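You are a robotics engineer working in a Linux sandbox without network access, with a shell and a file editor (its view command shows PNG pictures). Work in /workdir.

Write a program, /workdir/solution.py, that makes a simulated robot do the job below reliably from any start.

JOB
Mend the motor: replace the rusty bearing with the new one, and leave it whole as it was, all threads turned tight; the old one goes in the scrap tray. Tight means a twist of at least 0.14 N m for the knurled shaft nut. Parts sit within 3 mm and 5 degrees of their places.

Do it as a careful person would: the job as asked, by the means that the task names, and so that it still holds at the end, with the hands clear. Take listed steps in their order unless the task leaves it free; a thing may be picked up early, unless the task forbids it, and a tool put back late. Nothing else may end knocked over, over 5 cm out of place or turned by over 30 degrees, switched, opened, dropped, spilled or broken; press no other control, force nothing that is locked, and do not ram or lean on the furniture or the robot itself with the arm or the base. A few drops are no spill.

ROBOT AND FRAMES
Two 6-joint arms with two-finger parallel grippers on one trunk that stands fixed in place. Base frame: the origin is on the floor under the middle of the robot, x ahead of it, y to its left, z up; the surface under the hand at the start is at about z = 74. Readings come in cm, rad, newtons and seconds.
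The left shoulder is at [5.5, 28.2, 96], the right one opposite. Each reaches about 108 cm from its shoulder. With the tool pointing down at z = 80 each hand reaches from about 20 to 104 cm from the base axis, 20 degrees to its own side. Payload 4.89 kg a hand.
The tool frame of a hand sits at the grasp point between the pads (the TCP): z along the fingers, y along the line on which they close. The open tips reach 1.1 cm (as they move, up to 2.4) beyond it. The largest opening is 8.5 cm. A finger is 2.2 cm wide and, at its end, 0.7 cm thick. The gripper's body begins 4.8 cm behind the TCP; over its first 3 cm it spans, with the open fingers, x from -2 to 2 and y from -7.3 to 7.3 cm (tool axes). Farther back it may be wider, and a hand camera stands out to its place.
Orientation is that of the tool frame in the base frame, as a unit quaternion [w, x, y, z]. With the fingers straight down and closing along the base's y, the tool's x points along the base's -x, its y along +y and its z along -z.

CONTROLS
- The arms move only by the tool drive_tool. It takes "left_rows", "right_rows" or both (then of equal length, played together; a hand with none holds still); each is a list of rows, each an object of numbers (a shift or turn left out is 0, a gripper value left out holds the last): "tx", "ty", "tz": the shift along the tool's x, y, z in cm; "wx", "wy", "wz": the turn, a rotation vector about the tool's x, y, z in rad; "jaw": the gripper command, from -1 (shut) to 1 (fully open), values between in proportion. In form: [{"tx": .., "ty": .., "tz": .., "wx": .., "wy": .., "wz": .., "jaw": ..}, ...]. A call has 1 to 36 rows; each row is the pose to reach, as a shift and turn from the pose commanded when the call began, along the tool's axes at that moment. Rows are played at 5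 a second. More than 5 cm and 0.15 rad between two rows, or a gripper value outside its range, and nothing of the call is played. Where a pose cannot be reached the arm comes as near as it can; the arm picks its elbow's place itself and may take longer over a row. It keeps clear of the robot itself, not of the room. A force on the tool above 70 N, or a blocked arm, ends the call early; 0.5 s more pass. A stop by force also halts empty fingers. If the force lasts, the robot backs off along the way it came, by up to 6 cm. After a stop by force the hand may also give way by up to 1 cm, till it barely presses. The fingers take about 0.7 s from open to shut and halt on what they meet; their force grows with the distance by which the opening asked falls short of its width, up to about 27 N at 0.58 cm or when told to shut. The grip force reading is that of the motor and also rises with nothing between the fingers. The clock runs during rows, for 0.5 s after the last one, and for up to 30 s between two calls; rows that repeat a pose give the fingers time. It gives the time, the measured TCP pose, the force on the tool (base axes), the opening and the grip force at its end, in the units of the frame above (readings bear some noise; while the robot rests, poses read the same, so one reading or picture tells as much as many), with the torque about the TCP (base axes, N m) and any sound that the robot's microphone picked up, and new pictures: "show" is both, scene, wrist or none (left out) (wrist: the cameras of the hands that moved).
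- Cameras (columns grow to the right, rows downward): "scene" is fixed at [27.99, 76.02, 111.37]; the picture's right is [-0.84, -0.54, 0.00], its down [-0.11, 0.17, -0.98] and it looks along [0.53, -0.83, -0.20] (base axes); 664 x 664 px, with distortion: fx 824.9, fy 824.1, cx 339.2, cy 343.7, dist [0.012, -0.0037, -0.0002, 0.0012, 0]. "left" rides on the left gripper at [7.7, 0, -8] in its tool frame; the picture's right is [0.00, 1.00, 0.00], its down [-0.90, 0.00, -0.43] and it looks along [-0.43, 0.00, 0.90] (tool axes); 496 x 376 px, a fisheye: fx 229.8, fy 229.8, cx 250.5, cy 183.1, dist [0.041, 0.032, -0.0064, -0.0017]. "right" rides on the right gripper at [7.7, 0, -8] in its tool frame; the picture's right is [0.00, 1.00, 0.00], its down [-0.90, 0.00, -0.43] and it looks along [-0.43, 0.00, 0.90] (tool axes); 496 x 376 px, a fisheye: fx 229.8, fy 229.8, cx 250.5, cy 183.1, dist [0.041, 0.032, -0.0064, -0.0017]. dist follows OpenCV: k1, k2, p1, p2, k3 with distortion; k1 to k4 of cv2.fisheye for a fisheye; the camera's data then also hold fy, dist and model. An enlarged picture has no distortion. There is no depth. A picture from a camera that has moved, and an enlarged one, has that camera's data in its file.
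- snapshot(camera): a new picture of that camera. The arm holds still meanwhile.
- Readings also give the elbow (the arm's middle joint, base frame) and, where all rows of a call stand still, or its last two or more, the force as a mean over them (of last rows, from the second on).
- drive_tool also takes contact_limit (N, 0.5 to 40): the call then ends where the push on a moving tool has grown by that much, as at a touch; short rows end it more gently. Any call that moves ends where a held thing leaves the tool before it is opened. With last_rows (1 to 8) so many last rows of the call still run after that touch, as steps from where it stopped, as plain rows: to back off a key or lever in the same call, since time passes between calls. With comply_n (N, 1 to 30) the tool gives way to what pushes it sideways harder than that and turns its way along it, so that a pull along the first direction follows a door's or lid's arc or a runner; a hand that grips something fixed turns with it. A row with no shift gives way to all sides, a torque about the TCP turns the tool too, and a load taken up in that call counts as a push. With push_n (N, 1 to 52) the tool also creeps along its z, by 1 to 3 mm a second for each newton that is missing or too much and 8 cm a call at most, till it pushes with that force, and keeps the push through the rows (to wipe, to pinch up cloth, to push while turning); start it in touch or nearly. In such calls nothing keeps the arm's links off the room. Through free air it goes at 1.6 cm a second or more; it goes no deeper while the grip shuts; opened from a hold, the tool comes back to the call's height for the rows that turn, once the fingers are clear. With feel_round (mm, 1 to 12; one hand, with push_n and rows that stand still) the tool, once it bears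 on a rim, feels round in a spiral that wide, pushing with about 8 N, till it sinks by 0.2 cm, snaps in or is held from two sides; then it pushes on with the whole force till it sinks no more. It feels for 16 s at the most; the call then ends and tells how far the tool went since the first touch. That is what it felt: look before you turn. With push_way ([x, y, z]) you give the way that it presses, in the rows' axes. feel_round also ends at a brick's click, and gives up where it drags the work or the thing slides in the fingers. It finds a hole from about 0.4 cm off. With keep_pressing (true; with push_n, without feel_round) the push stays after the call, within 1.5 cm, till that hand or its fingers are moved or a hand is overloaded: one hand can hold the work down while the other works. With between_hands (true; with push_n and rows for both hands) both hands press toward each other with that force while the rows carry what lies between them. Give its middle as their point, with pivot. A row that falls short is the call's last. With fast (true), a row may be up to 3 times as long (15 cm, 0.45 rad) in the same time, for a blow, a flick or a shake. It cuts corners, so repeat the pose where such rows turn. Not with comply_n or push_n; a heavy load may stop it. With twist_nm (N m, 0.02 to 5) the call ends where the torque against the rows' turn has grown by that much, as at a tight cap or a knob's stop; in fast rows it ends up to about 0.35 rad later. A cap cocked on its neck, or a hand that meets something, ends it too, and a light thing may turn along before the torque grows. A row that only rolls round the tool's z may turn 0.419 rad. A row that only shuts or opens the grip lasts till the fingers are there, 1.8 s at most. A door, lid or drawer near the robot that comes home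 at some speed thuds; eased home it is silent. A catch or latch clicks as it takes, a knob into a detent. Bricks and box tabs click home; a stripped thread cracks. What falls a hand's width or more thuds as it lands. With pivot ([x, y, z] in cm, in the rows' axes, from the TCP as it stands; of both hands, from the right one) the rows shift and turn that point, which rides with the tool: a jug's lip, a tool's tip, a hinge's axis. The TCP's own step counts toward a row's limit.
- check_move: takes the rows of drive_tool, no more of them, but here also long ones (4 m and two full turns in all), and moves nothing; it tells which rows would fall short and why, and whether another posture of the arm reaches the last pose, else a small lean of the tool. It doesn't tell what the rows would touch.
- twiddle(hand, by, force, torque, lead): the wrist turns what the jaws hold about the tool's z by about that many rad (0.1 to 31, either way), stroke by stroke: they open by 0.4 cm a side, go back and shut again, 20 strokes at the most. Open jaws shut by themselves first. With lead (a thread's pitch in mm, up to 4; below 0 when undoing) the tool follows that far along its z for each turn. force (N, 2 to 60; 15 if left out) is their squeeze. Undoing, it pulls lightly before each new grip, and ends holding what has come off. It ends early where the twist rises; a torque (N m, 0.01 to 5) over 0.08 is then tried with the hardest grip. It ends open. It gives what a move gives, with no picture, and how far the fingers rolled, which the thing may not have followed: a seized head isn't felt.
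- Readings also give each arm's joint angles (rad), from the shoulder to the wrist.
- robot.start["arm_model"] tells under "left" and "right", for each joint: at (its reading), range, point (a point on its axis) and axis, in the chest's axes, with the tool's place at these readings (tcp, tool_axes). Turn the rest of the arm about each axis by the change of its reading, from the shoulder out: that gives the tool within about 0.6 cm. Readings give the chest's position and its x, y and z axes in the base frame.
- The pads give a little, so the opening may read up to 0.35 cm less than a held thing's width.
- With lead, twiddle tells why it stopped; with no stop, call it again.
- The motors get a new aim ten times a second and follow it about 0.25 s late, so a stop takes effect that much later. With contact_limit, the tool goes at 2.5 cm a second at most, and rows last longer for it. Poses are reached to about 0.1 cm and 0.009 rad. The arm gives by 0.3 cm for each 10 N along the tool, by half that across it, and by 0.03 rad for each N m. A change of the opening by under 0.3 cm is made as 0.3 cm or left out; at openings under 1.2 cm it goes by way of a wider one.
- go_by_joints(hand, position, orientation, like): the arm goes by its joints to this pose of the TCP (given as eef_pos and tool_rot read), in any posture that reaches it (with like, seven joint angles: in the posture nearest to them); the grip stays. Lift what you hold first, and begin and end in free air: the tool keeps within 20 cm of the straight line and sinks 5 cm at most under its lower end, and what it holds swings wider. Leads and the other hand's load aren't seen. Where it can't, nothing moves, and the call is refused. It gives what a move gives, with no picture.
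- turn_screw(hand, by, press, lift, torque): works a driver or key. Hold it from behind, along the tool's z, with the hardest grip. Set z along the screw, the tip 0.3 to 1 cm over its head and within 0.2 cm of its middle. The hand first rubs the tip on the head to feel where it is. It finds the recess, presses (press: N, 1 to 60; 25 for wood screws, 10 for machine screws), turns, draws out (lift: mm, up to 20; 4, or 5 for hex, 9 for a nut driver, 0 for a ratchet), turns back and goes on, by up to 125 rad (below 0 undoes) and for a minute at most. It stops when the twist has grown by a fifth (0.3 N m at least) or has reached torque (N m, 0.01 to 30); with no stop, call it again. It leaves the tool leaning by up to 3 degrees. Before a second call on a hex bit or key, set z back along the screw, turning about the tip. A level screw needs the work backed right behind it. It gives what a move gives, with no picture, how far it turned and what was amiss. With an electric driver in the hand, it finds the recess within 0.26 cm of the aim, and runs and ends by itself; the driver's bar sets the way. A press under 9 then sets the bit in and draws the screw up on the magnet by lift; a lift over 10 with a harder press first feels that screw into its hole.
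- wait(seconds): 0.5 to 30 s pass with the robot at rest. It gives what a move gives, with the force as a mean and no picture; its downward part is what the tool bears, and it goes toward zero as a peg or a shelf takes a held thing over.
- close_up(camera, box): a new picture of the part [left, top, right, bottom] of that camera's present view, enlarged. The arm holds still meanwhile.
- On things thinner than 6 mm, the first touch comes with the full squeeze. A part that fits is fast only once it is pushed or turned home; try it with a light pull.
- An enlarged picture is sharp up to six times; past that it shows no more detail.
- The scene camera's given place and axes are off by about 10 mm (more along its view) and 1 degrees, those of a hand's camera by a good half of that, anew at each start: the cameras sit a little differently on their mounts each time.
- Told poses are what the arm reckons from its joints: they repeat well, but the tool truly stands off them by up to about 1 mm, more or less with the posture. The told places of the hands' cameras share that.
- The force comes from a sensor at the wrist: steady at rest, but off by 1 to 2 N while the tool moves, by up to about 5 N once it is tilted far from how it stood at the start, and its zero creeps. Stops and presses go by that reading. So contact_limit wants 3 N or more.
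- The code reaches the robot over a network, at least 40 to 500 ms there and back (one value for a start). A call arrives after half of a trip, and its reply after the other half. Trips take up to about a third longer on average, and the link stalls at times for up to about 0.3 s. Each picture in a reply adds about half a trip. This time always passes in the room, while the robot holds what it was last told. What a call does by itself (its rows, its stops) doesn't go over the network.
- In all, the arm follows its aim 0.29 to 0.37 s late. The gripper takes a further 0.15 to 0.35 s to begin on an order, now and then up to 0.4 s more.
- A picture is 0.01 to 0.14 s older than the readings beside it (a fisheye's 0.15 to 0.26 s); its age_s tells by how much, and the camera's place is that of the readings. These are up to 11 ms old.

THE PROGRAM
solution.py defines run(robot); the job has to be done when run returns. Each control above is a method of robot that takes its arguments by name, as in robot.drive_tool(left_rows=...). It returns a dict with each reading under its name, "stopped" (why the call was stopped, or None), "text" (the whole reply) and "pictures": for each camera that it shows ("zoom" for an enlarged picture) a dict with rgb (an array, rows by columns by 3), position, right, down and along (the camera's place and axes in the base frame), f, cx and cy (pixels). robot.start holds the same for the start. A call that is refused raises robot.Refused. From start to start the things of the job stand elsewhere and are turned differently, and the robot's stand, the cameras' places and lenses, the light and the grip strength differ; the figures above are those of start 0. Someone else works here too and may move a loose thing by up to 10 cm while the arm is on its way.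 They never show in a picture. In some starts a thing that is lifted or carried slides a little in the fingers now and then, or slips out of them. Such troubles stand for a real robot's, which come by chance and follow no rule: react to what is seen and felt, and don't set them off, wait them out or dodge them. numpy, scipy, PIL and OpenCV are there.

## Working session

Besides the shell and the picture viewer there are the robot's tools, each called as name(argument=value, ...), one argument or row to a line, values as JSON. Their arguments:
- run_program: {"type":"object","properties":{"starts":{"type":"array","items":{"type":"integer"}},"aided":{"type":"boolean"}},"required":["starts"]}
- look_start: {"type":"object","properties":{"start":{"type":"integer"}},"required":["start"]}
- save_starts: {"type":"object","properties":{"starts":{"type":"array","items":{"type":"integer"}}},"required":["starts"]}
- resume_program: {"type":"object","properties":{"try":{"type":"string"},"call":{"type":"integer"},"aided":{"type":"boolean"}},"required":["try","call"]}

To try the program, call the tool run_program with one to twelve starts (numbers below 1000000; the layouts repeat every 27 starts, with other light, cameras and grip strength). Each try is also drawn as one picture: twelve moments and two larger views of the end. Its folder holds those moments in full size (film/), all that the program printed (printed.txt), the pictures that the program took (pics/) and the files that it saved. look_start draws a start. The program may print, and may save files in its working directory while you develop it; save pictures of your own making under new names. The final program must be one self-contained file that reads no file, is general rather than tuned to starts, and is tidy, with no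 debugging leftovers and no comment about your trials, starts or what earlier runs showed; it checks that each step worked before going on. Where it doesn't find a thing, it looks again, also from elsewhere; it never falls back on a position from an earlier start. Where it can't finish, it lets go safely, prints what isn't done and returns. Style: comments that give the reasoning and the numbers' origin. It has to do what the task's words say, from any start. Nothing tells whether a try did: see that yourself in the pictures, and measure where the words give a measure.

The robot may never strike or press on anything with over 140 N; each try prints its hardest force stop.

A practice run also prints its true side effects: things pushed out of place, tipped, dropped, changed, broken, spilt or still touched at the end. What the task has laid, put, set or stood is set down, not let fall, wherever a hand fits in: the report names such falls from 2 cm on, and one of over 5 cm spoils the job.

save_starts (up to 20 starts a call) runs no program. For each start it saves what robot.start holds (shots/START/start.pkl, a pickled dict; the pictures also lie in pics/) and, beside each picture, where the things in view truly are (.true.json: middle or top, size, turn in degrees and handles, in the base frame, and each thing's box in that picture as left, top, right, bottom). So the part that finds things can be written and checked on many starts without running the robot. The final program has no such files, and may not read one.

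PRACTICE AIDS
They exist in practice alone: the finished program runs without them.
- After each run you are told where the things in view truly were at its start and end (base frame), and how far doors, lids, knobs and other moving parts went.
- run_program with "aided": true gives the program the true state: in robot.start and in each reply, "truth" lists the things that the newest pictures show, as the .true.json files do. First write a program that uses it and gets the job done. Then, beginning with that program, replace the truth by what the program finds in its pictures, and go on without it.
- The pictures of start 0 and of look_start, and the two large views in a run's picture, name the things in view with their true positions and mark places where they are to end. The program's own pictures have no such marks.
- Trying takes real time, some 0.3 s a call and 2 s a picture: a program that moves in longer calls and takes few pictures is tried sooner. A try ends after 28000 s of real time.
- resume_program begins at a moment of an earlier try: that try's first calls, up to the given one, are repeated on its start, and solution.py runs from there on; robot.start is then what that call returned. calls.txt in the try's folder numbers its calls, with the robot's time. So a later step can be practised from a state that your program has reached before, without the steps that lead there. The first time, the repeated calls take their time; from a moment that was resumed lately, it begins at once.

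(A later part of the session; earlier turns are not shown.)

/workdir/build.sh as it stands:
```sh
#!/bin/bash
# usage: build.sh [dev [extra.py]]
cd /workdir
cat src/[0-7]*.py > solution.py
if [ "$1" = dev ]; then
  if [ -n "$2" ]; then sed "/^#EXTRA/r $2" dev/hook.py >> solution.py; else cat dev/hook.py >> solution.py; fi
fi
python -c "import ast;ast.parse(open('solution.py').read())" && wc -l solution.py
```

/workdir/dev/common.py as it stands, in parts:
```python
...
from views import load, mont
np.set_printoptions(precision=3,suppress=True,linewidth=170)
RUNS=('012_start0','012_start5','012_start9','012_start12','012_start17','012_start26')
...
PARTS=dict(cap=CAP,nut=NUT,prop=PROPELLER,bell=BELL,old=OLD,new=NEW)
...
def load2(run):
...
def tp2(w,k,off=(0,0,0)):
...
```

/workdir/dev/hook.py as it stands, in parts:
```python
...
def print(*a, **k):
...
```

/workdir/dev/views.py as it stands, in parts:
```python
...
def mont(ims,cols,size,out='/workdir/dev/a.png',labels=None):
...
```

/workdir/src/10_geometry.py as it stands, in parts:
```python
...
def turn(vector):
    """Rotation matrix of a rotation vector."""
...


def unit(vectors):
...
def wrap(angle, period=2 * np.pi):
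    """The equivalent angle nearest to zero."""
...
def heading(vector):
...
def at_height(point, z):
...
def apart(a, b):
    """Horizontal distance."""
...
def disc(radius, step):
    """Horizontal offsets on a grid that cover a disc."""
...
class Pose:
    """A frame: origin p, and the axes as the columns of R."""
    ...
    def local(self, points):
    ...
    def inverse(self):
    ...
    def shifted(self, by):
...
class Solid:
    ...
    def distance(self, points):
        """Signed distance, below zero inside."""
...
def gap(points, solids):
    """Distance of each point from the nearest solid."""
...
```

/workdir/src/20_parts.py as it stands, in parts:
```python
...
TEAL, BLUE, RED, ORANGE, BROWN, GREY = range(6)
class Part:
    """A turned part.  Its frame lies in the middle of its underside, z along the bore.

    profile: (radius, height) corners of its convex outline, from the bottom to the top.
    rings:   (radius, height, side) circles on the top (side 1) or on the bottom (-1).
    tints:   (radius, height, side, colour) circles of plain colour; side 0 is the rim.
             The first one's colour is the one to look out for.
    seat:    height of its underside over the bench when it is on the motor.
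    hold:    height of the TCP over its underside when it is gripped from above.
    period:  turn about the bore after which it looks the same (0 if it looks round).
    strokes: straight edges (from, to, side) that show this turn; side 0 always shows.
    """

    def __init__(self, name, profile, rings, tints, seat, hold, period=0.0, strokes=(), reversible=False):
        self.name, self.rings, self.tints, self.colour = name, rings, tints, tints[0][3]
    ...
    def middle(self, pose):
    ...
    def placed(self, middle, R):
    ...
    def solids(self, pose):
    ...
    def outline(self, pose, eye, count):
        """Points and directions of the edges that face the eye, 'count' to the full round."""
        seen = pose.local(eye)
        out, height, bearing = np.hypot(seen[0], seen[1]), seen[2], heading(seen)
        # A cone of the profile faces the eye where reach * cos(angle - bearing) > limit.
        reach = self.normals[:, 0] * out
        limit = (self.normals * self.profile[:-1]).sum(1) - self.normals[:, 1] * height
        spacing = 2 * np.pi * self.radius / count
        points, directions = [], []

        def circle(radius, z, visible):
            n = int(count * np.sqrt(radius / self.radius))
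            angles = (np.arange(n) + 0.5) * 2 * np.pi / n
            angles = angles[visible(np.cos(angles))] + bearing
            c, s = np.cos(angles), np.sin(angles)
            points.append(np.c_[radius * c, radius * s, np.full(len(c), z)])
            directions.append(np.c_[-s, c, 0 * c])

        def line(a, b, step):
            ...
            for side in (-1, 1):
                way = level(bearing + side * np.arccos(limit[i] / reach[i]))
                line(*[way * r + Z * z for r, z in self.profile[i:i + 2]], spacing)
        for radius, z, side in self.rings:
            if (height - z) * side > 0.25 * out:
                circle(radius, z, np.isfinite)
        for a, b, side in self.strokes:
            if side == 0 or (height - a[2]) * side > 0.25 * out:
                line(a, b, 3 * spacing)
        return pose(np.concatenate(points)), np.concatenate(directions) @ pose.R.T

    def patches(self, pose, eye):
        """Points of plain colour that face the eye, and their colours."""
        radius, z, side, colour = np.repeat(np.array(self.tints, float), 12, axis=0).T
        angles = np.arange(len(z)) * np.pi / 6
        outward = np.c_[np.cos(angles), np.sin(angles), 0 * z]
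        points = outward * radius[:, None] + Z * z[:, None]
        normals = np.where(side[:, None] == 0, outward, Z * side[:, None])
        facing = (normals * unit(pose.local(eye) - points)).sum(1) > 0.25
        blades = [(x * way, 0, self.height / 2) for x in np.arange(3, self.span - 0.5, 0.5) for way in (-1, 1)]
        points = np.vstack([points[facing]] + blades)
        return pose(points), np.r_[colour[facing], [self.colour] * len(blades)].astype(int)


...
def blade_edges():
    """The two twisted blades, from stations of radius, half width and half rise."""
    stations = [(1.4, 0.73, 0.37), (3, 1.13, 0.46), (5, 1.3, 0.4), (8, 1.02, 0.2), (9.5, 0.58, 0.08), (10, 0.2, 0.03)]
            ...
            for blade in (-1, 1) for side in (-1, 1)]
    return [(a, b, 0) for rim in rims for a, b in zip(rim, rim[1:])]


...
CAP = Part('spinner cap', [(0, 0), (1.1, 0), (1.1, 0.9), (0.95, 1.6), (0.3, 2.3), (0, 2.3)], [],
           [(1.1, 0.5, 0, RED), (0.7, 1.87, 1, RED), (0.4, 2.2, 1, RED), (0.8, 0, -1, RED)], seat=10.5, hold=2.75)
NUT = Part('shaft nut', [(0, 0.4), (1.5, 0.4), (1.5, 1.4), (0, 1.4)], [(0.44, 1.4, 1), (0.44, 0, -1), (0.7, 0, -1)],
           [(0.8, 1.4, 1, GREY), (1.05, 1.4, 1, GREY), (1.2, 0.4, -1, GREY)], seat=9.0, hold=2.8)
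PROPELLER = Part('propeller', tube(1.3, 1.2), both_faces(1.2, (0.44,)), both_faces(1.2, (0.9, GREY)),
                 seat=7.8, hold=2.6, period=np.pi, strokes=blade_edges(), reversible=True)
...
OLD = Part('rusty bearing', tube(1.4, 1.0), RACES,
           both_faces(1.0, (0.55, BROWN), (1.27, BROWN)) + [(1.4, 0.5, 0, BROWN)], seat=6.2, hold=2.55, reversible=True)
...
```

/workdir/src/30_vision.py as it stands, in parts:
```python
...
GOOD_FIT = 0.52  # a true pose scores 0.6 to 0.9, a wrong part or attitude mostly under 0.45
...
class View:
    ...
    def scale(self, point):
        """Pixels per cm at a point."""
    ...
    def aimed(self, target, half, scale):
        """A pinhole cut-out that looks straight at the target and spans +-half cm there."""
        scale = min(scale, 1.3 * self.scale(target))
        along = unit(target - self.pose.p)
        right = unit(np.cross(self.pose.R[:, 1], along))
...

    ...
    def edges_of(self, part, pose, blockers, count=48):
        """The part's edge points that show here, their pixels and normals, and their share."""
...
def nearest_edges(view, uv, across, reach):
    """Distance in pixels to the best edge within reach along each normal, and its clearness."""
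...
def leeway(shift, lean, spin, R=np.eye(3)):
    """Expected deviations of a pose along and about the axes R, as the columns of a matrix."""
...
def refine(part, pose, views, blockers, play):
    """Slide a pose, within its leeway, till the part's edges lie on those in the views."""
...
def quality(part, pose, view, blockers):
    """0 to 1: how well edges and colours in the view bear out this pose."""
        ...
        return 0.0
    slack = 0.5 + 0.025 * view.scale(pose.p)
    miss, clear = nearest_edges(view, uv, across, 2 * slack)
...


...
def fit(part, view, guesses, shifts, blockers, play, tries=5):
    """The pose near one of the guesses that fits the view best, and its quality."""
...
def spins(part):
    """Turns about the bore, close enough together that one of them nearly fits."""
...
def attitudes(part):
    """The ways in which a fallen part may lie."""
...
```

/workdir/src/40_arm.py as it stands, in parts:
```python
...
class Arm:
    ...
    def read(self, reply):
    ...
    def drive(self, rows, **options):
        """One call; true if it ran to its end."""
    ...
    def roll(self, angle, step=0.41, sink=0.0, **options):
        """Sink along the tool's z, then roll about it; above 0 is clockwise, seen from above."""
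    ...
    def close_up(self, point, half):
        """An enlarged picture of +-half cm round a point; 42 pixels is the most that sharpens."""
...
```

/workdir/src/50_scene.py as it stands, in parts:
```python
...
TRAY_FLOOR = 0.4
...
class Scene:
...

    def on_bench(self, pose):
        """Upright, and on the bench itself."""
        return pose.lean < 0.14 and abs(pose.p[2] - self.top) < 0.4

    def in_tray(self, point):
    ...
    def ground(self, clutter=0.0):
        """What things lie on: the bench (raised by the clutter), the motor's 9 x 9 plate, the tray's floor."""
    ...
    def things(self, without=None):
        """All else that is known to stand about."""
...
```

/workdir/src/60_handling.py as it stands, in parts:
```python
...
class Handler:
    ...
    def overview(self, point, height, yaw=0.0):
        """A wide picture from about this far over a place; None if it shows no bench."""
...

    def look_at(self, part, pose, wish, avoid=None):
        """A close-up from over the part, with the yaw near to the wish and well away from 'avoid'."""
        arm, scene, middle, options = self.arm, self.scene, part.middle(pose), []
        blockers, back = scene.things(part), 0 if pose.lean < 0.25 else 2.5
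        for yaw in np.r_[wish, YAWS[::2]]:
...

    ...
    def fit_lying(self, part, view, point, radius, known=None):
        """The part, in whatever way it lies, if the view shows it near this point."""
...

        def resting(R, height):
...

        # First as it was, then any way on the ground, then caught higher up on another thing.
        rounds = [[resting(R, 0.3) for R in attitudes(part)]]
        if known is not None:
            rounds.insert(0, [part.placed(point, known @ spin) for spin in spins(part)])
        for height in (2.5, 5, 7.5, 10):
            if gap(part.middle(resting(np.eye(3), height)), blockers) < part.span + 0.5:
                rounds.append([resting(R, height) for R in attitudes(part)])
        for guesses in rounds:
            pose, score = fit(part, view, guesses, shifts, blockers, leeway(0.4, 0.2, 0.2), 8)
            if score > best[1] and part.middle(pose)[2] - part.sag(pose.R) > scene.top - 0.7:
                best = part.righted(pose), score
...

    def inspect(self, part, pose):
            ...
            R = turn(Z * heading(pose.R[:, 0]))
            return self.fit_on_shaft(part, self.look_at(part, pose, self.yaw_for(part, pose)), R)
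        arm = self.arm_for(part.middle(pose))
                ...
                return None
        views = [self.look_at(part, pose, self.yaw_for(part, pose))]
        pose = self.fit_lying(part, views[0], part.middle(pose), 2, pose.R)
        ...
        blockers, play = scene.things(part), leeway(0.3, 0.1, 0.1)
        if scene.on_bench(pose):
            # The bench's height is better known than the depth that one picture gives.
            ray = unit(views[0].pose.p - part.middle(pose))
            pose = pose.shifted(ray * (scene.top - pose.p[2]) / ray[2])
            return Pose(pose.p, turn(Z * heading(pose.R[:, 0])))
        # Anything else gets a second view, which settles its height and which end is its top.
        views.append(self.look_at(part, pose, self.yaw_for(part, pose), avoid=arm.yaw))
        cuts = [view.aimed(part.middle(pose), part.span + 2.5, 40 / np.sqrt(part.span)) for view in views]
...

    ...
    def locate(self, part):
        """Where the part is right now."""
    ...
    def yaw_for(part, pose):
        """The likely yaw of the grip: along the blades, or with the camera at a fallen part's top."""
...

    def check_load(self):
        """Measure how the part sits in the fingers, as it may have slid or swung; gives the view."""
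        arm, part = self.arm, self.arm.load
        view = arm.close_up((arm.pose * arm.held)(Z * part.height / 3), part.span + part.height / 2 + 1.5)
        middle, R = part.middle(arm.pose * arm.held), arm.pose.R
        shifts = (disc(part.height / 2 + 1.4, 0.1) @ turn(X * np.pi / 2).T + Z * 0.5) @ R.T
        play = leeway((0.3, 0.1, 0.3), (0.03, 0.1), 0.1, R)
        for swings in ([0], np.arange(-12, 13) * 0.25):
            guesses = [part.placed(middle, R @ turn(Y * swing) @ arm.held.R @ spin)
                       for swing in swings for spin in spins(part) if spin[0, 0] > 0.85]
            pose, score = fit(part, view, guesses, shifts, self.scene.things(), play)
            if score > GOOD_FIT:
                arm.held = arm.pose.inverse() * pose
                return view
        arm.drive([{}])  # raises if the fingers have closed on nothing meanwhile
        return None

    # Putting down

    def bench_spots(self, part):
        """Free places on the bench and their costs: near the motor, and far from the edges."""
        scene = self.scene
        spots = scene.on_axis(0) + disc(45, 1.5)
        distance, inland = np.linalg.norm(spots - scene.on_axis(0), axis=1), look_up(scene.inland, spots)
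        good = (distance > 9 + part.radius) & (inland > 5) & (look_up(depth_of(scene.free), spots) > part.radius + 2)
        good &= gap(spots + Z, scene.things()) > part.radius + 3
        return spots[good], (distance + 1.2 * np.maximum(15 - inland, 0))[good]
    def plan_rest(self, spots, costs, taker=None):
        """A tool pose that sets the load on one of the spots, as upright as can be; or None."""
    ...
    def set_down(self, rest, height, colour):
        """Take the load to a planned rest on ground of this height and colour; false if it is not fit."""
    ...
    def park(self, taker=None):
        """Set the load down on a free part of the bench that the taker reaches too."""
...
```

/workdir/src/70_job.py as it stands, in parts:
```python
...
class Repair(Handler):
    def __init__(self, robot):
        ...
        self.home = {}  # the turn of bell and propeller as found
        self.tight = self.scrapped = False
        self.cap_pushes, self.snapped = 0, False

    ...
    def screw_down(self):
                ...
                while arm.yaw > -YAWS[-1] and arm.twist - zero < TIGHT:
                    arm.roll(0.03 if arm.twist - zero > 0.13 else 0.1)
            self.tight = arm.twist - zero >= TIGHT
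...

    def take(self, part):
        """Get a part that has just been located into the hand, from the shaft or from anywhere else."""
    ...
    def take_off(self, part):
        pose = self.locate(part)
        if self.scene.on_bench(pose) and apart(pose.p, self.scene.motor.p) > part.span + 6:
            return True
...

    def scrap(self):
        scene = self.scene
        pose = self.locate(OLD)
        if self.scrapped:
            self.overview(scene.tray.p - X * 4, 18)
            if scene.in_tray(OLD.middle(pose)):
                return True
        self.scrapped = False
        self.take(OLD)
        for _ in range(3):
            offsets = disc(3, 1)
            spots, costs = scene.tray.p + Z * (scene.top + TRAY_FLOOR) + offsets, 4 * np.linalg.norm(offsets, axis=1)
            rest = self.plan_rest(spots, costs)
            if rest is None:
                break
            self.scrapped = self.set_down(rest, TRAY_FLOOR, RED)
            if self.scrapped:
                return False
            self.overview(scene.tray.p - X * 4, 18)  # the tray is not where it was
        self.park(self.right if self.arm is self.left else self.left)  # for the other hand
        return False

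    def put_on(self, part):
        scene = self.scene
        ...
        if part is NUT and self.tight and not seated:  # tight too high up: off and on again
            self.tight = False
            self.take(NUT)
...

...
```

View /workdir/dev/a.png

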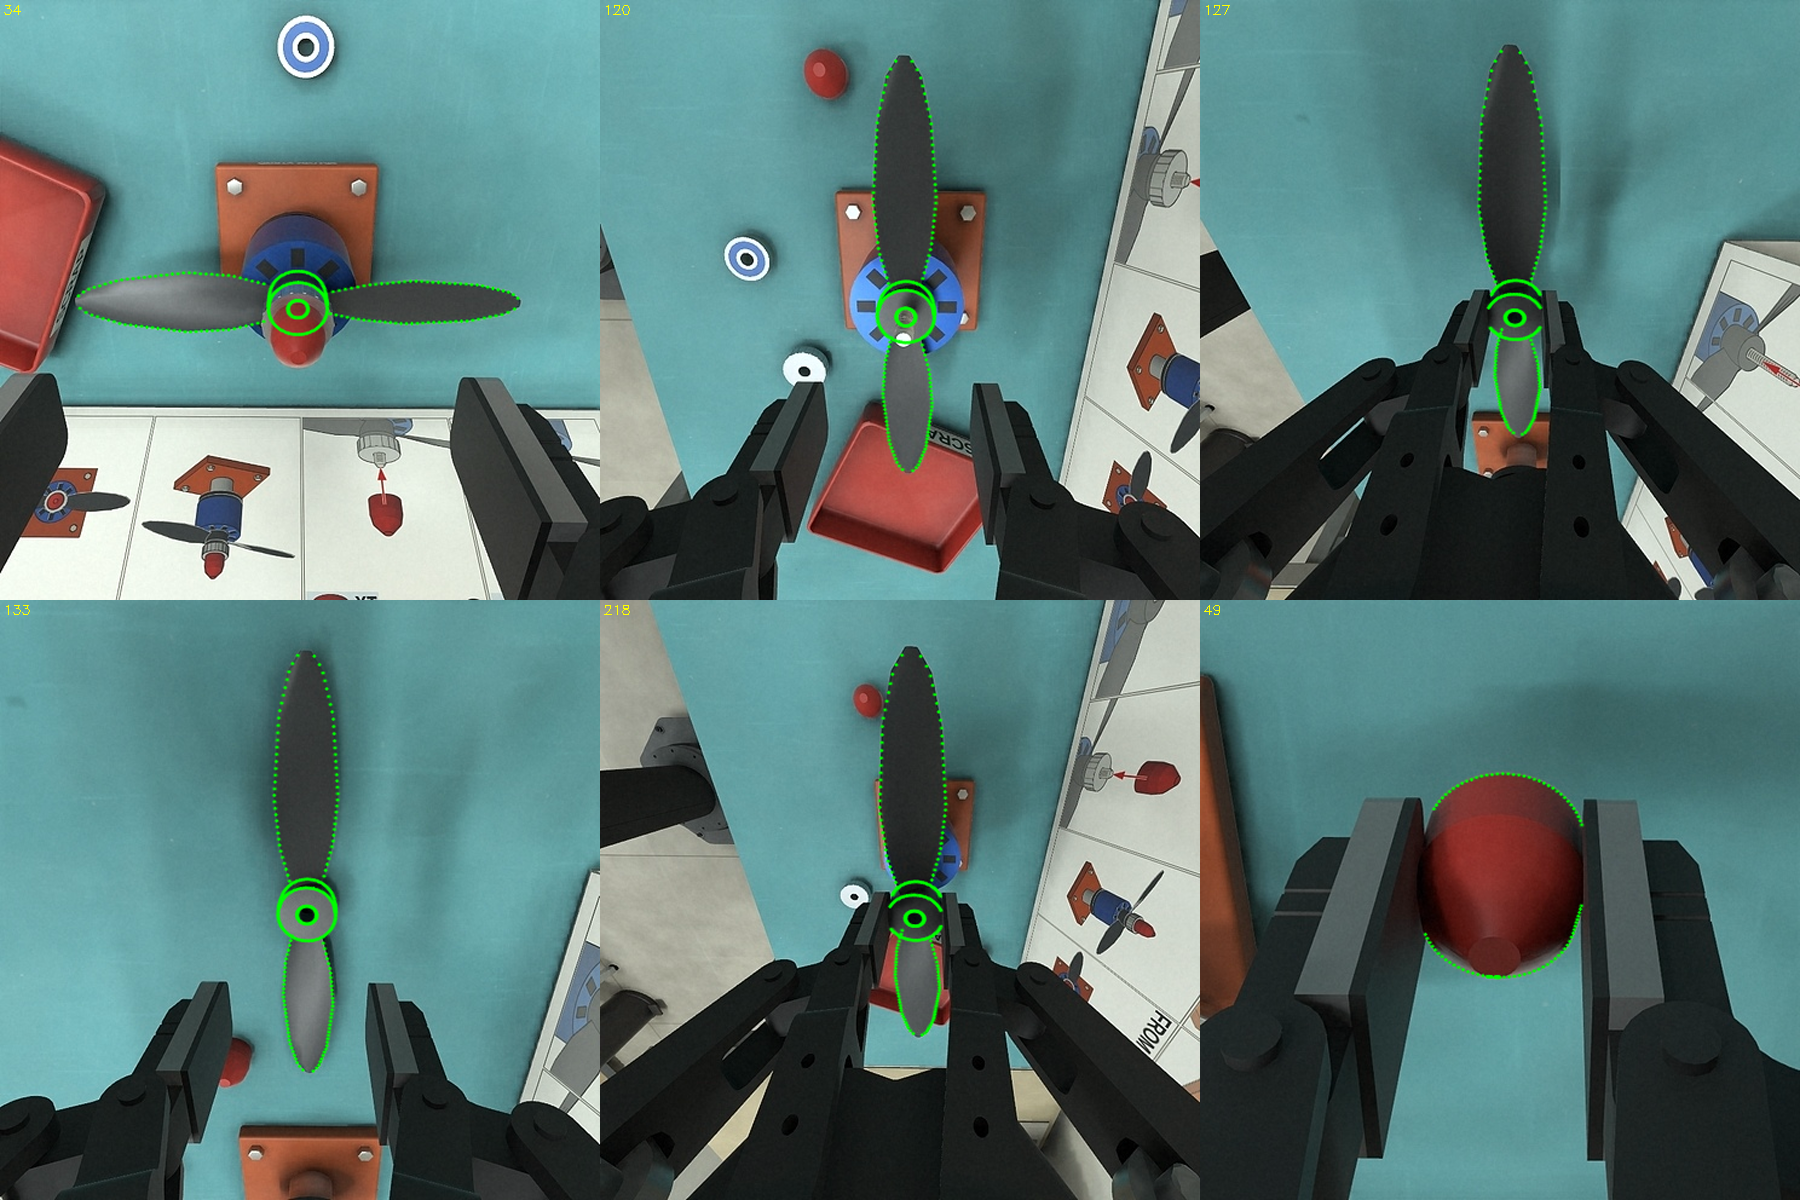

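```bash
cd /workdir; python - <<'E'
def sub(p,*pairs):
    s=open(p).read()
    for a,b in pairs:
        assert s.count(a)==1,(p,a,s.count(a))
        s=s.replace(a,b)
    open(p,'w').write(s)
sub('src/20_parts.py',
('''    tints:   (radius, height, side, colour) circles of plain colour; side 0 is the rim.
             The first one's colour is the one to look out for.''','''    tints:   (radius, height, side, colour) circles of plain colour; side 0 is the rim, and side 2
             lies inside and counts from everywhere.  The first one's colour is the one to look for.'''),
('''        spacing = 2 * np.pi * self.radius / count
''','''        spacing = 2 * np.pi * np.sqrt(self.radius * self.span) / count
'''),
("n = int(count * np.sqrt(radius / self.radius))","n = int(count * np.sqrt(radius / self.span))"),
("line(a, b, 3 * spacing)","line(a, b, 3 * spacing if side else spacing)"),
("facing = (normals * unit(pose.local(eye) - points)).sum(1) > 0.25","facing = (side == 2) | ((normals * unit(pose.local(eye) - points)).sum(1) > 0.25)"),
("[(1.1, 0.5, 0, RED), (0.7, 1.87, 1, RED), (0.4, 2.2, 1, RED), (0.8, 0, -1, RED)]","[(0.85, 0.4, 2, RED), (0.7, 1.3, 2, RED), (0.2, 1.9, 2, RED)]"),
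("    return [(a, b, 0) for rim in rims for a, b in zip(rim, rim[1:])]",
 "    tips = [np.linspace(rims[k][-1], rims[k + 1][-1], 4) for k in (0, 2)]\n    return [(a, b, 0) for rim in rims + tips for a, b in zip(rim, rim[1:])]"),
)
E
cat > dev/sub.py <<'E'
def sub(p,*pairs):
    p='/workdir/src/'+p if '/' not in p else p
    s=open(p).read()
    for a,b in pairs:
        assert s.count(a)==1,(p,a,s.count(a))
        s=s.replace(a,b)
    open(p,'w').write(s)
def between(p,a,b,new):
    p='/workdir/src/'+p if '/' not in p else p
    s=open(p).read(); assert s.count(a)==1,(a,s.count(a)); i=s.index(a); j=s.index(b,i) if b else len(s)
    open(p,'w').write(s[:i]+new+s[j:])
E
cd dev; cat > t_p2.py <<'E'
from common import *
V=load2('014_start21')
for n,k in((34,'prop'),(120,'prop'),(127,'prop'),(133,'prop'),(212,'prop'),(218,'prop'),(225,'prop'),(342,'prop'),(49,'cap'),(332,'cap'),(55,'cap')):
    w=V[n]; part=PARTS[k]; true=tp2(w,k,(0,-0.1,0)); out=[]
    cut=w.aimed(part.middle(true), part.span + part.height / 2 + 0.8, 40 / np.sqrt(part.span))
    bl=NUT.solids(Pose([80.5,7.4,83]))+CAP.solids(Pose([80.5,7.4,84.5])) if n in(34,342) else []
    for L in(leeway(0.4,0.2,0.2),leeway(0.4,0.03,0.2)):
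      for d in([0.1,0.1,0.1],[-0.1,0.1,-0.2]):
        pose=refine(part,true.shifted(d),[cut],bl,L); out.append(f'{part.middle(pose)-part.middle(true)} l{np.degrees(pose.lean):.0f} q{quality(part,pose,cut,bl):.2f}')
    print(n,k,*out)
E
sed -i 's/precision=3/precision=2/' common.py; python t_p2.py
```

```text
34 prop [-0.04 -0.03  0.08] l1 q0.75 [-0.04 -0.03  0.08] l1 q0.75 [-0.04 -0.02  0.08] l1 q0.75 [-0.04 -0.03  0.07] l1 q0.75
120 prop [-0.03 -0.03  0.01] l0 q0.58 [-0.03 -0.03  0.  ] l0 q0.58 [-0.03 -0.03  0.01] l0 q0.59 [-0.03 -0.03  0.01] l0 q0.59
127 prop [ 0.02 -0.05 -0.11] l0 q0.69 [ 0.02 -0.05 -0.11] l0 q0.69 [ 0.02 -0.05 -0.11] l0 q0.69 [ 0.02 -0.05 -0.11] l0 q0.69
133 prop [-0.02 -0.01 -0.01] l0 q0.67 [-0.02 -0.01 -0.01] l0 q0.67 [-0.02 -0.01 -0.  ] l0 q0.67 [-0.02 -0.01 -0.01] l0 q0.67
212 prop [-0.01 -0.01 -0.01] l0 q0.69 [-0.01 -0.01 -0.01] l0 q0.69 [-0.01 -0.01 -0.01] l0 q0.69 [-0.01 -0.01 -0.01] l0 q0.69
218 prop [-0.05 -0.01 -0.07] l3 q0.64 [-0.05 -0.01 -0.07] l3 q0.64 [-0.05 -0.01 -0.06] l2 q0.63 [-0.05 -0.01 -0.06] l2 q0.63
225 prop [-0.05  0.04 -0.06] l0 q0.57 [-0.05  0.04 -0.07] l1 q0.57 [-0.05  0.04 -0.06] l0 q0.57 [-0.05  0.04 -0.06] l0 q0.56
342 prop [-0.05  0.06 -0.04] l1 q0.65 [-0.06  0.06 -0.05] l1 q0.65 [-0.05  0.05 -0.02] l0 q0.65 [-0.05  0.05 -0.03] l1 q0.65
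49 cap [ 0.4  -0.04 -0.6 ] l8 q0.71 [ 0.09 -0.01 -0.22] l2 q0.66 [ 0.11 -0.02 -0.19] l1 q0.75 [ 0.07 -0.02 -0.14] l1 q0.75
332 cap [-0.01 -0.01 -0.03] l2 q0.77 [ 0.33 -0.01 -0.51] l7 q0.66 [ 0.   -0.01 -0.04] l1 q0.77 [ 0.   -0.01 -0.04] l1 q0.77
55 cap [ 0.05 -0.    0.06] l0 q0.90 [ 0.05 -0.    0.05] l0 q0.90 [ 0.05 -0.    0.06] l0 q0.90 [ 0.05 -0.    0.05] l0 q0.90
```

```bash
cd /workdir/dev; cat > t_p3.py <<'E'
from common import *
V=load2('014_start21'); part=PROPELLER; ims=[]
for n in(34,120,133,218):
    w=V[n]; true=tp2(w,'prop',(0,-0.1,0))
    cut=w.aimed(part.middle(true), part.span + part.height / 2 + 0.8, 40 / np.sqrt(part.span))
    pose=refine(part,true,[cut],[],leeway(0.4,0.03,0.2))
    P,uv,ac,_=cut.edges_of(part,pose,[],64); slack=0.5+0.025*cut.scale(pose.p); miss,clear=nearest_edges(cut,uv,ac,2*slack)
    s=np.minimum(1.1*clear,0.9)*np.exp(-0.5*(miss/slack)**4)
    im=cv2.resize(cut.rgb,None,fx=3,fy=3,interpolation=cv2.INTER_CUBIC)
    for u,a,m,c in zip(uv,ac,miss,clear):
        cv2.circle(im,tuple(np.round((u*3+1)*16).astype(int)),30,(0,255,0) if abs(m)<slack*0.8 and c>0.6 else (255,0,0) if c>0.3 else (0,0,255),-1,cv2.LINE_AA,4)
    print(n,s.mean(),np.median(clear),np.median(abs(miss)),slack); ims.append(im)
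mont(ims,2,800)
E
python t_p3.py
```

```text
34 0.6241715822867213 0.85157627 0.3280916213989258 0.8102485665567087
120 0.584865642529827 0.83880144 0.3761418014764786 0.807051943797078
133 0.6705609567903422 0.8134413 0.3159247487783432 0.8068886076471036
218 0.6283733867886548 0.83377093 0.38519346714019775 0.8026621136310874
```

View /workdir/dev/a.png

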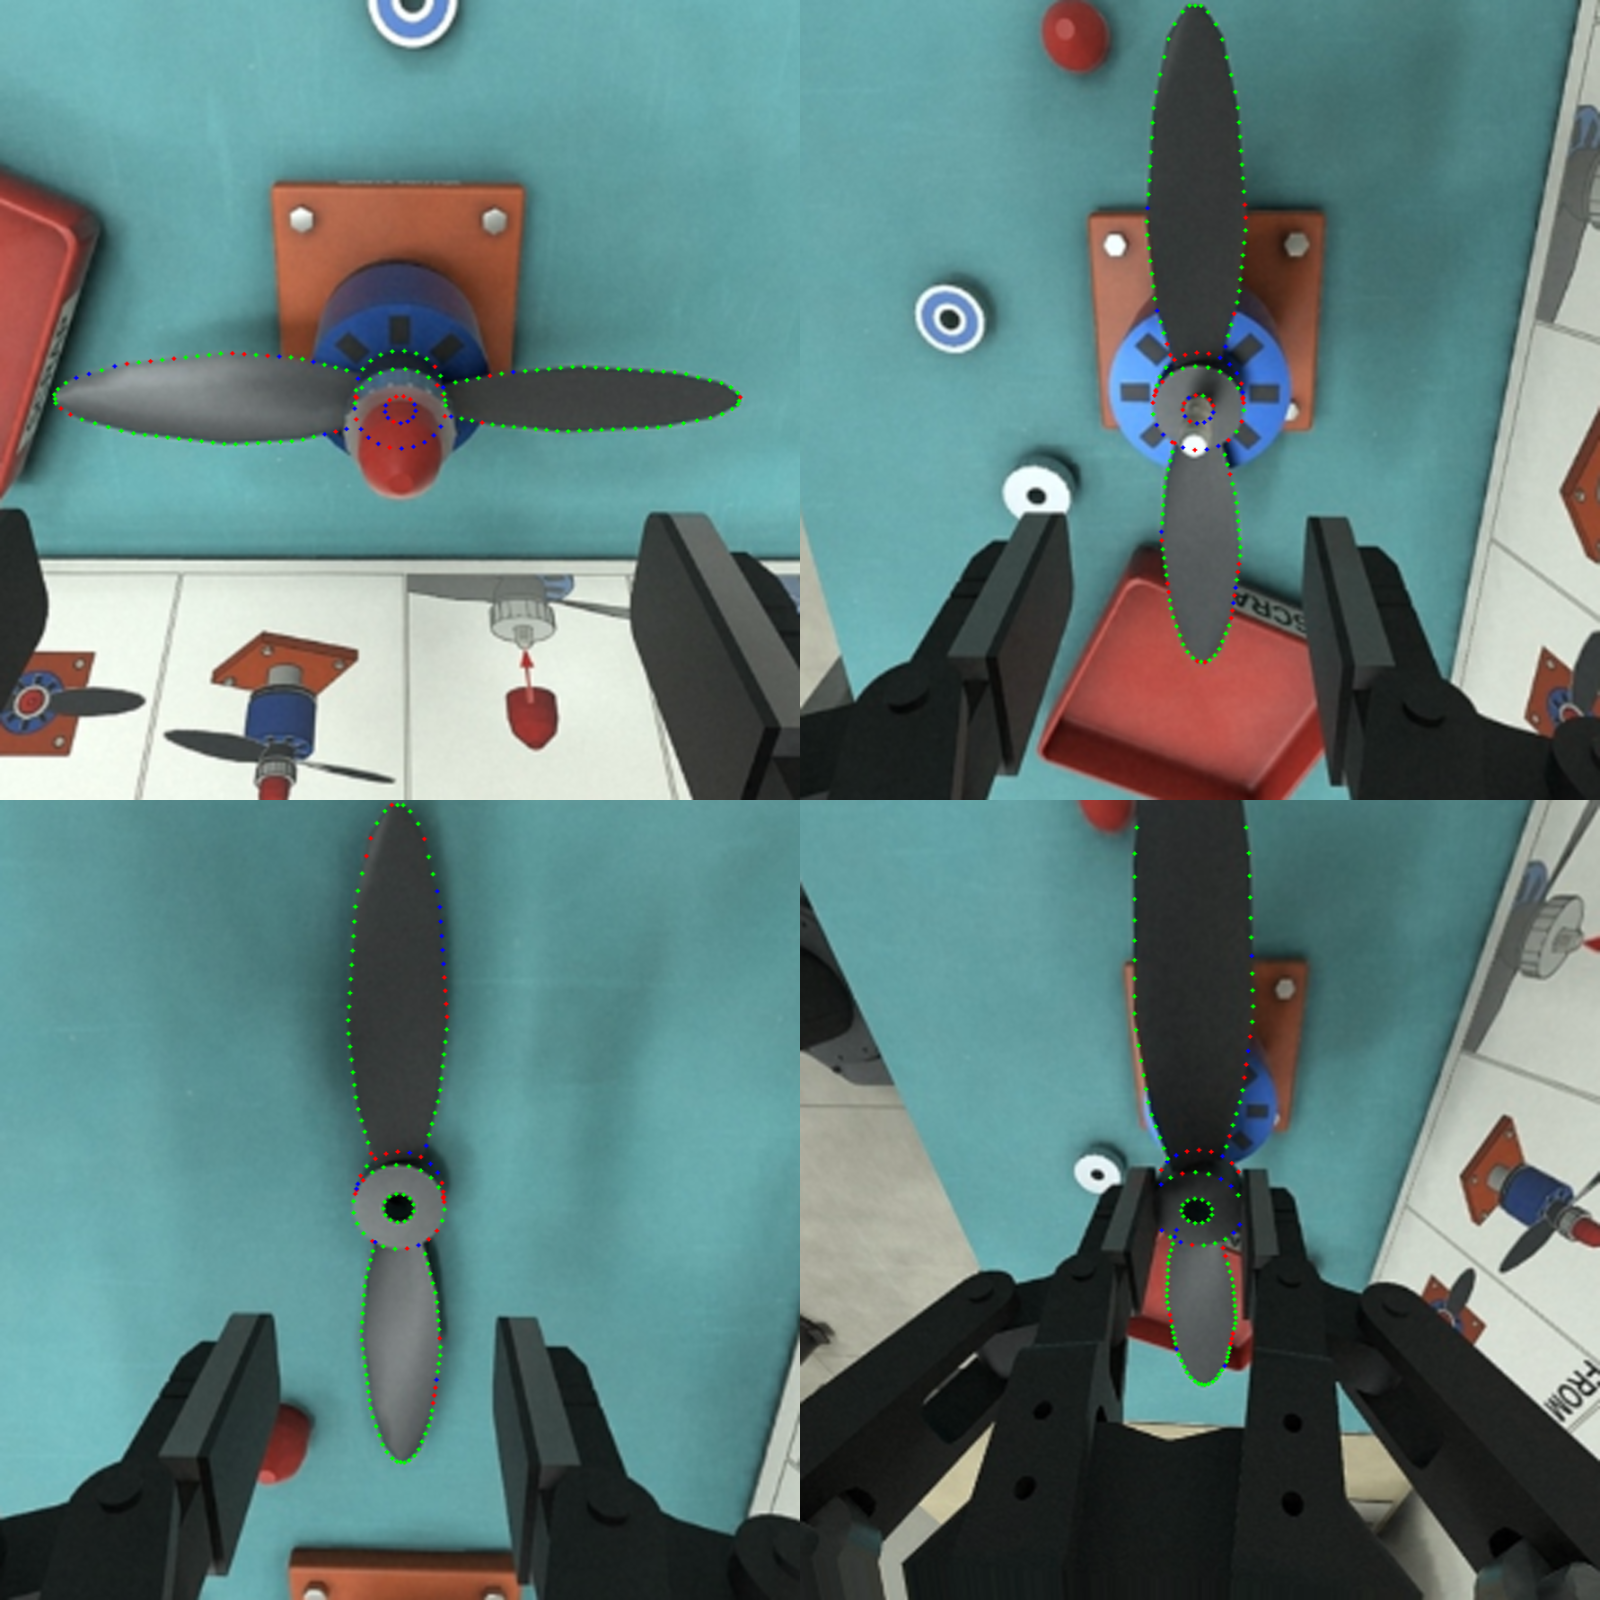

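```bash
cd /workdir/dev; python - <<'E'
from sub import *
sub('30_vision.py',
('''        """A pinhole cut-out that looks straight at the target and spans +-half cm there."""
''','''        """A pinhole cut-out that looks straight at the target and takes in a ball of radius 'half'."""
        half /= np.sqrt(max(1 - (half / np.linalg.norm(target - self.pose.p)) ** 2, 0.4))
'''),
("slack = 0.5 + 0.025 * view.scale(pose.p)","slack = 0.5 + 0.025 * np.sqrt(part.span / part.radius) * view.scale(pose.p)  # blades are less exact"),
)
sub('50_scene.py',
('''    def on_bench(self, pose):
        """Upright, and on the bench itself."""
        return pose.lean < 0.14 and abs(pose.p[2] - self.top) < 0.4
''','''    def floor_under(self, point):
        """Height of the bench, the plate or the tray's floor, whichever is on top there."""
        above = at_height(point, self.top + 1)
        return self.top + 1 - float(gap(above, self.ground()))

    def lies_flat(self, pose):
        return pose.lean < 0.14 and abs(pose.p[2] - self.floor_under(pose.p)) < 0.35
'''),
('''        above = at_height(point, self.top + 1)
        return self.top + 1 - float(gap(above, self.ground()))
''','''        return max(slab.pose.p[2] + slab.half[2] for slab in self.ground() if slab.distance(at_height(point, self.top - 1)) < 0)
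'''))
sub('60_handling.py',
('''        # First as it was, then any way on the ground, then caught higher up on another thing.
        rounds = [[resting(R, 0.3) for R in attitudes(part)]]
        if known is not None:
            rounds.insert(0, [part.placed(point, known @ spin) for spin in spins(part)])
        for height in (2.5, 5, 7.5, 10):
            if gap(part.middle(resting(np.eye(3), height)), blockers) < part.span + 0.5:
                rounds.append([resting(R, height) for R in attitudes(part)])
        for guesses in rounds:
            pose, score = fit(part, view, guesses, shifts, blockers, leeway(0.4, 0.2, 0.2), 8)
''','''        # First as it was, then any way on the ground, then caught higher up on another thing.
        rounds = [([resting(R, 0.3) for R in attitudes(part)], 0.2)]
        if known is not None:
            rounds.insert(0, ([part.placed(point, known @ spin) for spin in spins(part)], 0.04))
        for height in (2.5, 5, 7.5, 10):
            if gap(part.middle(resting(np.eye(3), height)), blockers) < part.span + 0.5:
                rounds.append(([resting(R, height) for R in attitudes(part)], 0.2))
        for guesses, lean in rounds:
            pose, score = fit(part, view, guesses, shifts, blockers, leeway(0.4, lean, 0.2), 8)
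'''),
('''        if scene.on_bench(pose):
            # The bench's height is better known than the depth that one picture gives.
            ray = unit(views[0].pose.p - part.middle(pose))
            pose = pose.shifted(ray * (scene.top - pose.p[2]) / ray[2])
''','''        if scene.lies_flat(pose):
            # The ground's height is better known than the depth that one picture gives.
            ray = unit(views[0].pose.p - part.middle(pose))
            pose = pose.shifted(ray * (scene.floor_under(pose.p) - pose.p[2]) / ray[2])
'''),
('''    def look_at(self, part, pose, wish, avoid=None):
        """A close-up from over the part, with the yaw near to the wish and well away from 'avoid'."""
        arm, scene, middle, options = self.arm, self.scene, part.middle(pose), []
''','''    def look_at(self, part, pose, avoid=None):
        """A close-up from over the part, with a yaw that is well away from 'avoid'."""
        arm, scene, middle, options = self.arm, self.scene, part.middle(pose), []
        # Look as the hand will grip, so that errors cancel; but both blades show best from the side.
        wish = wrap(heading(pose.R[:, 0]) + np.pi / 2, np.pi) if part is PROPELLER else self.yaw_for(part, pose)
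'''),
("self.look_at(part, pose, self.yaw_for(part, pose)), R)","self.look_at(part, pose), R)"),
("views = [self.look_at(part, pose, self.yaw_for(part, pose))]","views = [self.look_at(part, pose)]"),
("self.look_at(part, pose, self.yaw_for(part, pose), avoid=arm.yaw)","self.look_at(part, pose, avoid=arm.yaw)"),
)
between('60_handling.py','    def check_load(self):','    # Putting down','''    def check_load(self):
        """Measure how the part sits in the fingers, as it may have slid or swung; gives the view."""
        arm, part = self.arm, self.arm.load
        view = arm.close_up((arm.pose * arm.held)(Z * part.height / 3), part.span + part.height / 2 + 1.5)
        middle, R = part.middle(arm.pose * arm.held), arm.pose.R
        down = np.arange(-0.2, part.height / 2 + 2, 0.05)[:, None] * -Z
        anywhere = (disc(part.height / 2 + 1.4, 0.1) @ turn(X * np.pi / 2).T + Z * 0.5) @ R.T  # between the pads
        best, found = GOOD_FIT, None
        # One view hardly tells a shift along its own line, so the plainer story gets a head start.
        for handicap, shifts, swings, loose in ((0.0, down, [0], 0.04), (0.05, anywhere, [0], 0.2),
                                                (0.07, anywhere, np.arange(-12, 13) * 0.25, 0.2)):
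            guesses = [part.placed(middle, R @ turn(Y * swing) @ arm.held.R @ spin)
                       for swing in swings for spin in spins(part) if spin[0, 0] > 0.85]
            play = leeway((loose, 0.1, 0.2), (0.02, loose / 2), 0.1, R)
            pose, score = fit(part, view, guesses, shifts, self.scene.things(), play)
            if score - handicap > best:
                best, found = score - handicap, pose
            if best > 0.74:
                break
        if found is None:
            arm.drive([{}])  # raises if the fingers have closed on nothing meanwhile
            return None
        arm.held = arm.pose.inverse() * found
        return view

''')
sub('70_job.py',
("if self.scene.on_bench(pose) and apart(pose.p, self.scene.motor.p) > part.span + 6:",
 "if self.scene.lies_flat(pose) and apart(pose.p, self.scene.motor.p) > part.span + 6:"),
("arm.roll(0.03 if arm.twist - zero > 0.13 else 0.1)","arm.roll(0.022 if arm.twist - zero > 0.13 else 0.07)"),
)
between('70_job.py','    def scrap(self):','    def put_on(self, part):','''    def scrap(self):
        """Lay the rusty bearing in the tray.  If it fell in, it is taken up and laid down after all."""
        scene = self.scene
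        self.locate(OLD)
        self.take(OLD)
        for _ in range(3):
            offsets = disc(3, 1)
            spots, costs = scene.tray.p + Z * (scene.top + TRAY_FLOOR) + offsets, 4 * np.linalg.norm(offsets, axis=1)
            rest = self.plan_rest(spots, costs)
            if rest is None:
                break
            laid = self.set_down(rest, TRAY_FLOOR, RED)
            self.overview(scene.tray.p - X * 4, 18)  # to see the result, or where the tray has gone
            if laid:
                point = OLD.middle(scene.where[OLD])
                pose = self.fit_lying(OLD, self.arm.close_up(point, 5), point, 2, np.eye(3))
                return pose is not None and scene.in_tray(OLD.middle(pose))
        self.park(self.right if self.arm is self.left else self.left)  # for the other hand
        return False

''')
sub('70_job.py',("self.tight = self.scrapped = False","self.tight = False"))
E
python t_p2.py | cut -c1-120; cd ..; ./build.sh dev
```

```text
34 prop [-0.04 -0.03  0.08] l1 q0.78 [-0.04 -0.03  0.08] l1 q0.78 [-0.04 -0.02  0.08] l1 q0.78 [-0.04 -0.03  0.07] l1 q0
120 prop [-0.03 -0.03  0.01] l0 q0.65 [-0.03 -0.03  0.01] l0 q0.65 [-0.03 -0.03  0.02] l0 q0.66 [-0.03 -0.03  0.01] l0 q
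127 prop [ 0.03 -0.02 -0.07] l1 q0.77 [ 0.03 -0.02 -0.07] l1 q0.77 [ 0.03 -0.01 -0.07] l0 q0.78 [ 0.03 -0.01 -0.07] l0 q
133 prop [-0.02  0.    0.02] l0 q0.73 [-0.02  0.    0.02] l0 q0.73 [-0.02  0.    0.03] l0 q0.73 [-0.02  0.    0.02] l0 q
212 prop [-0.01  0.02  0.04] l0 q0.75 [-0.01  0.01  0.04] l0 q0.75 [-0.01  0.01  0.04] l0 q0.75 [-0.01  0.01  0.03] l0 q
218 prop [-0.04  0.07  0.02] l1 q0.74 [-0.04  0.07  0.02] l2 q0.75 [-0.04  0.07  0.02] l1 q0.75 [-0.04  0.07  0.02] l1 q
225 prop [-0.05  0.07 -0.01] l0 q0.66 [-0.05  0.07 -0.01] l0 q0.66 [-0.05  0.07 -0.  ] l0 q0.66 [-0.05  0.07 -0.01] l0 q
342 prop [-0.06  0.11 -0.04] l1 q0.73 [-0.06  0.14 -0.11] l3 q0.72 [-0.05  0.09 -0.01] l1 q0.73 [-0.05  0.1  -0.02] l1 q
49 cap [ 0.4  -0.04 -0.6 ] l8 q0.71 [ 0.09 -0.01 -0.22] l2 q0.66 [ 0.11 -0.02 -0.19] l1 q0.75 [ 0.07 -0.02 -0.14] l1 q0.
332 cap [-0.01 -0.01 -0.03] l2 q0.77 [ 0.33 -0.01 -0.51] l7 q0.66 [ 0.   -0.01 -0.04] l1 q0.77 [ 0.   -0.01 -0.04] l1 q0
55 cap [ 0.05 -0.    0.06] l0 q0.90 [ 0.05 -0.    0.05] l0 q0.90 [ 0.05 -0.    0.06] l0 q0.90 [ 0.05 -0.    0.05] l0 q0.
1768 solution.py
```

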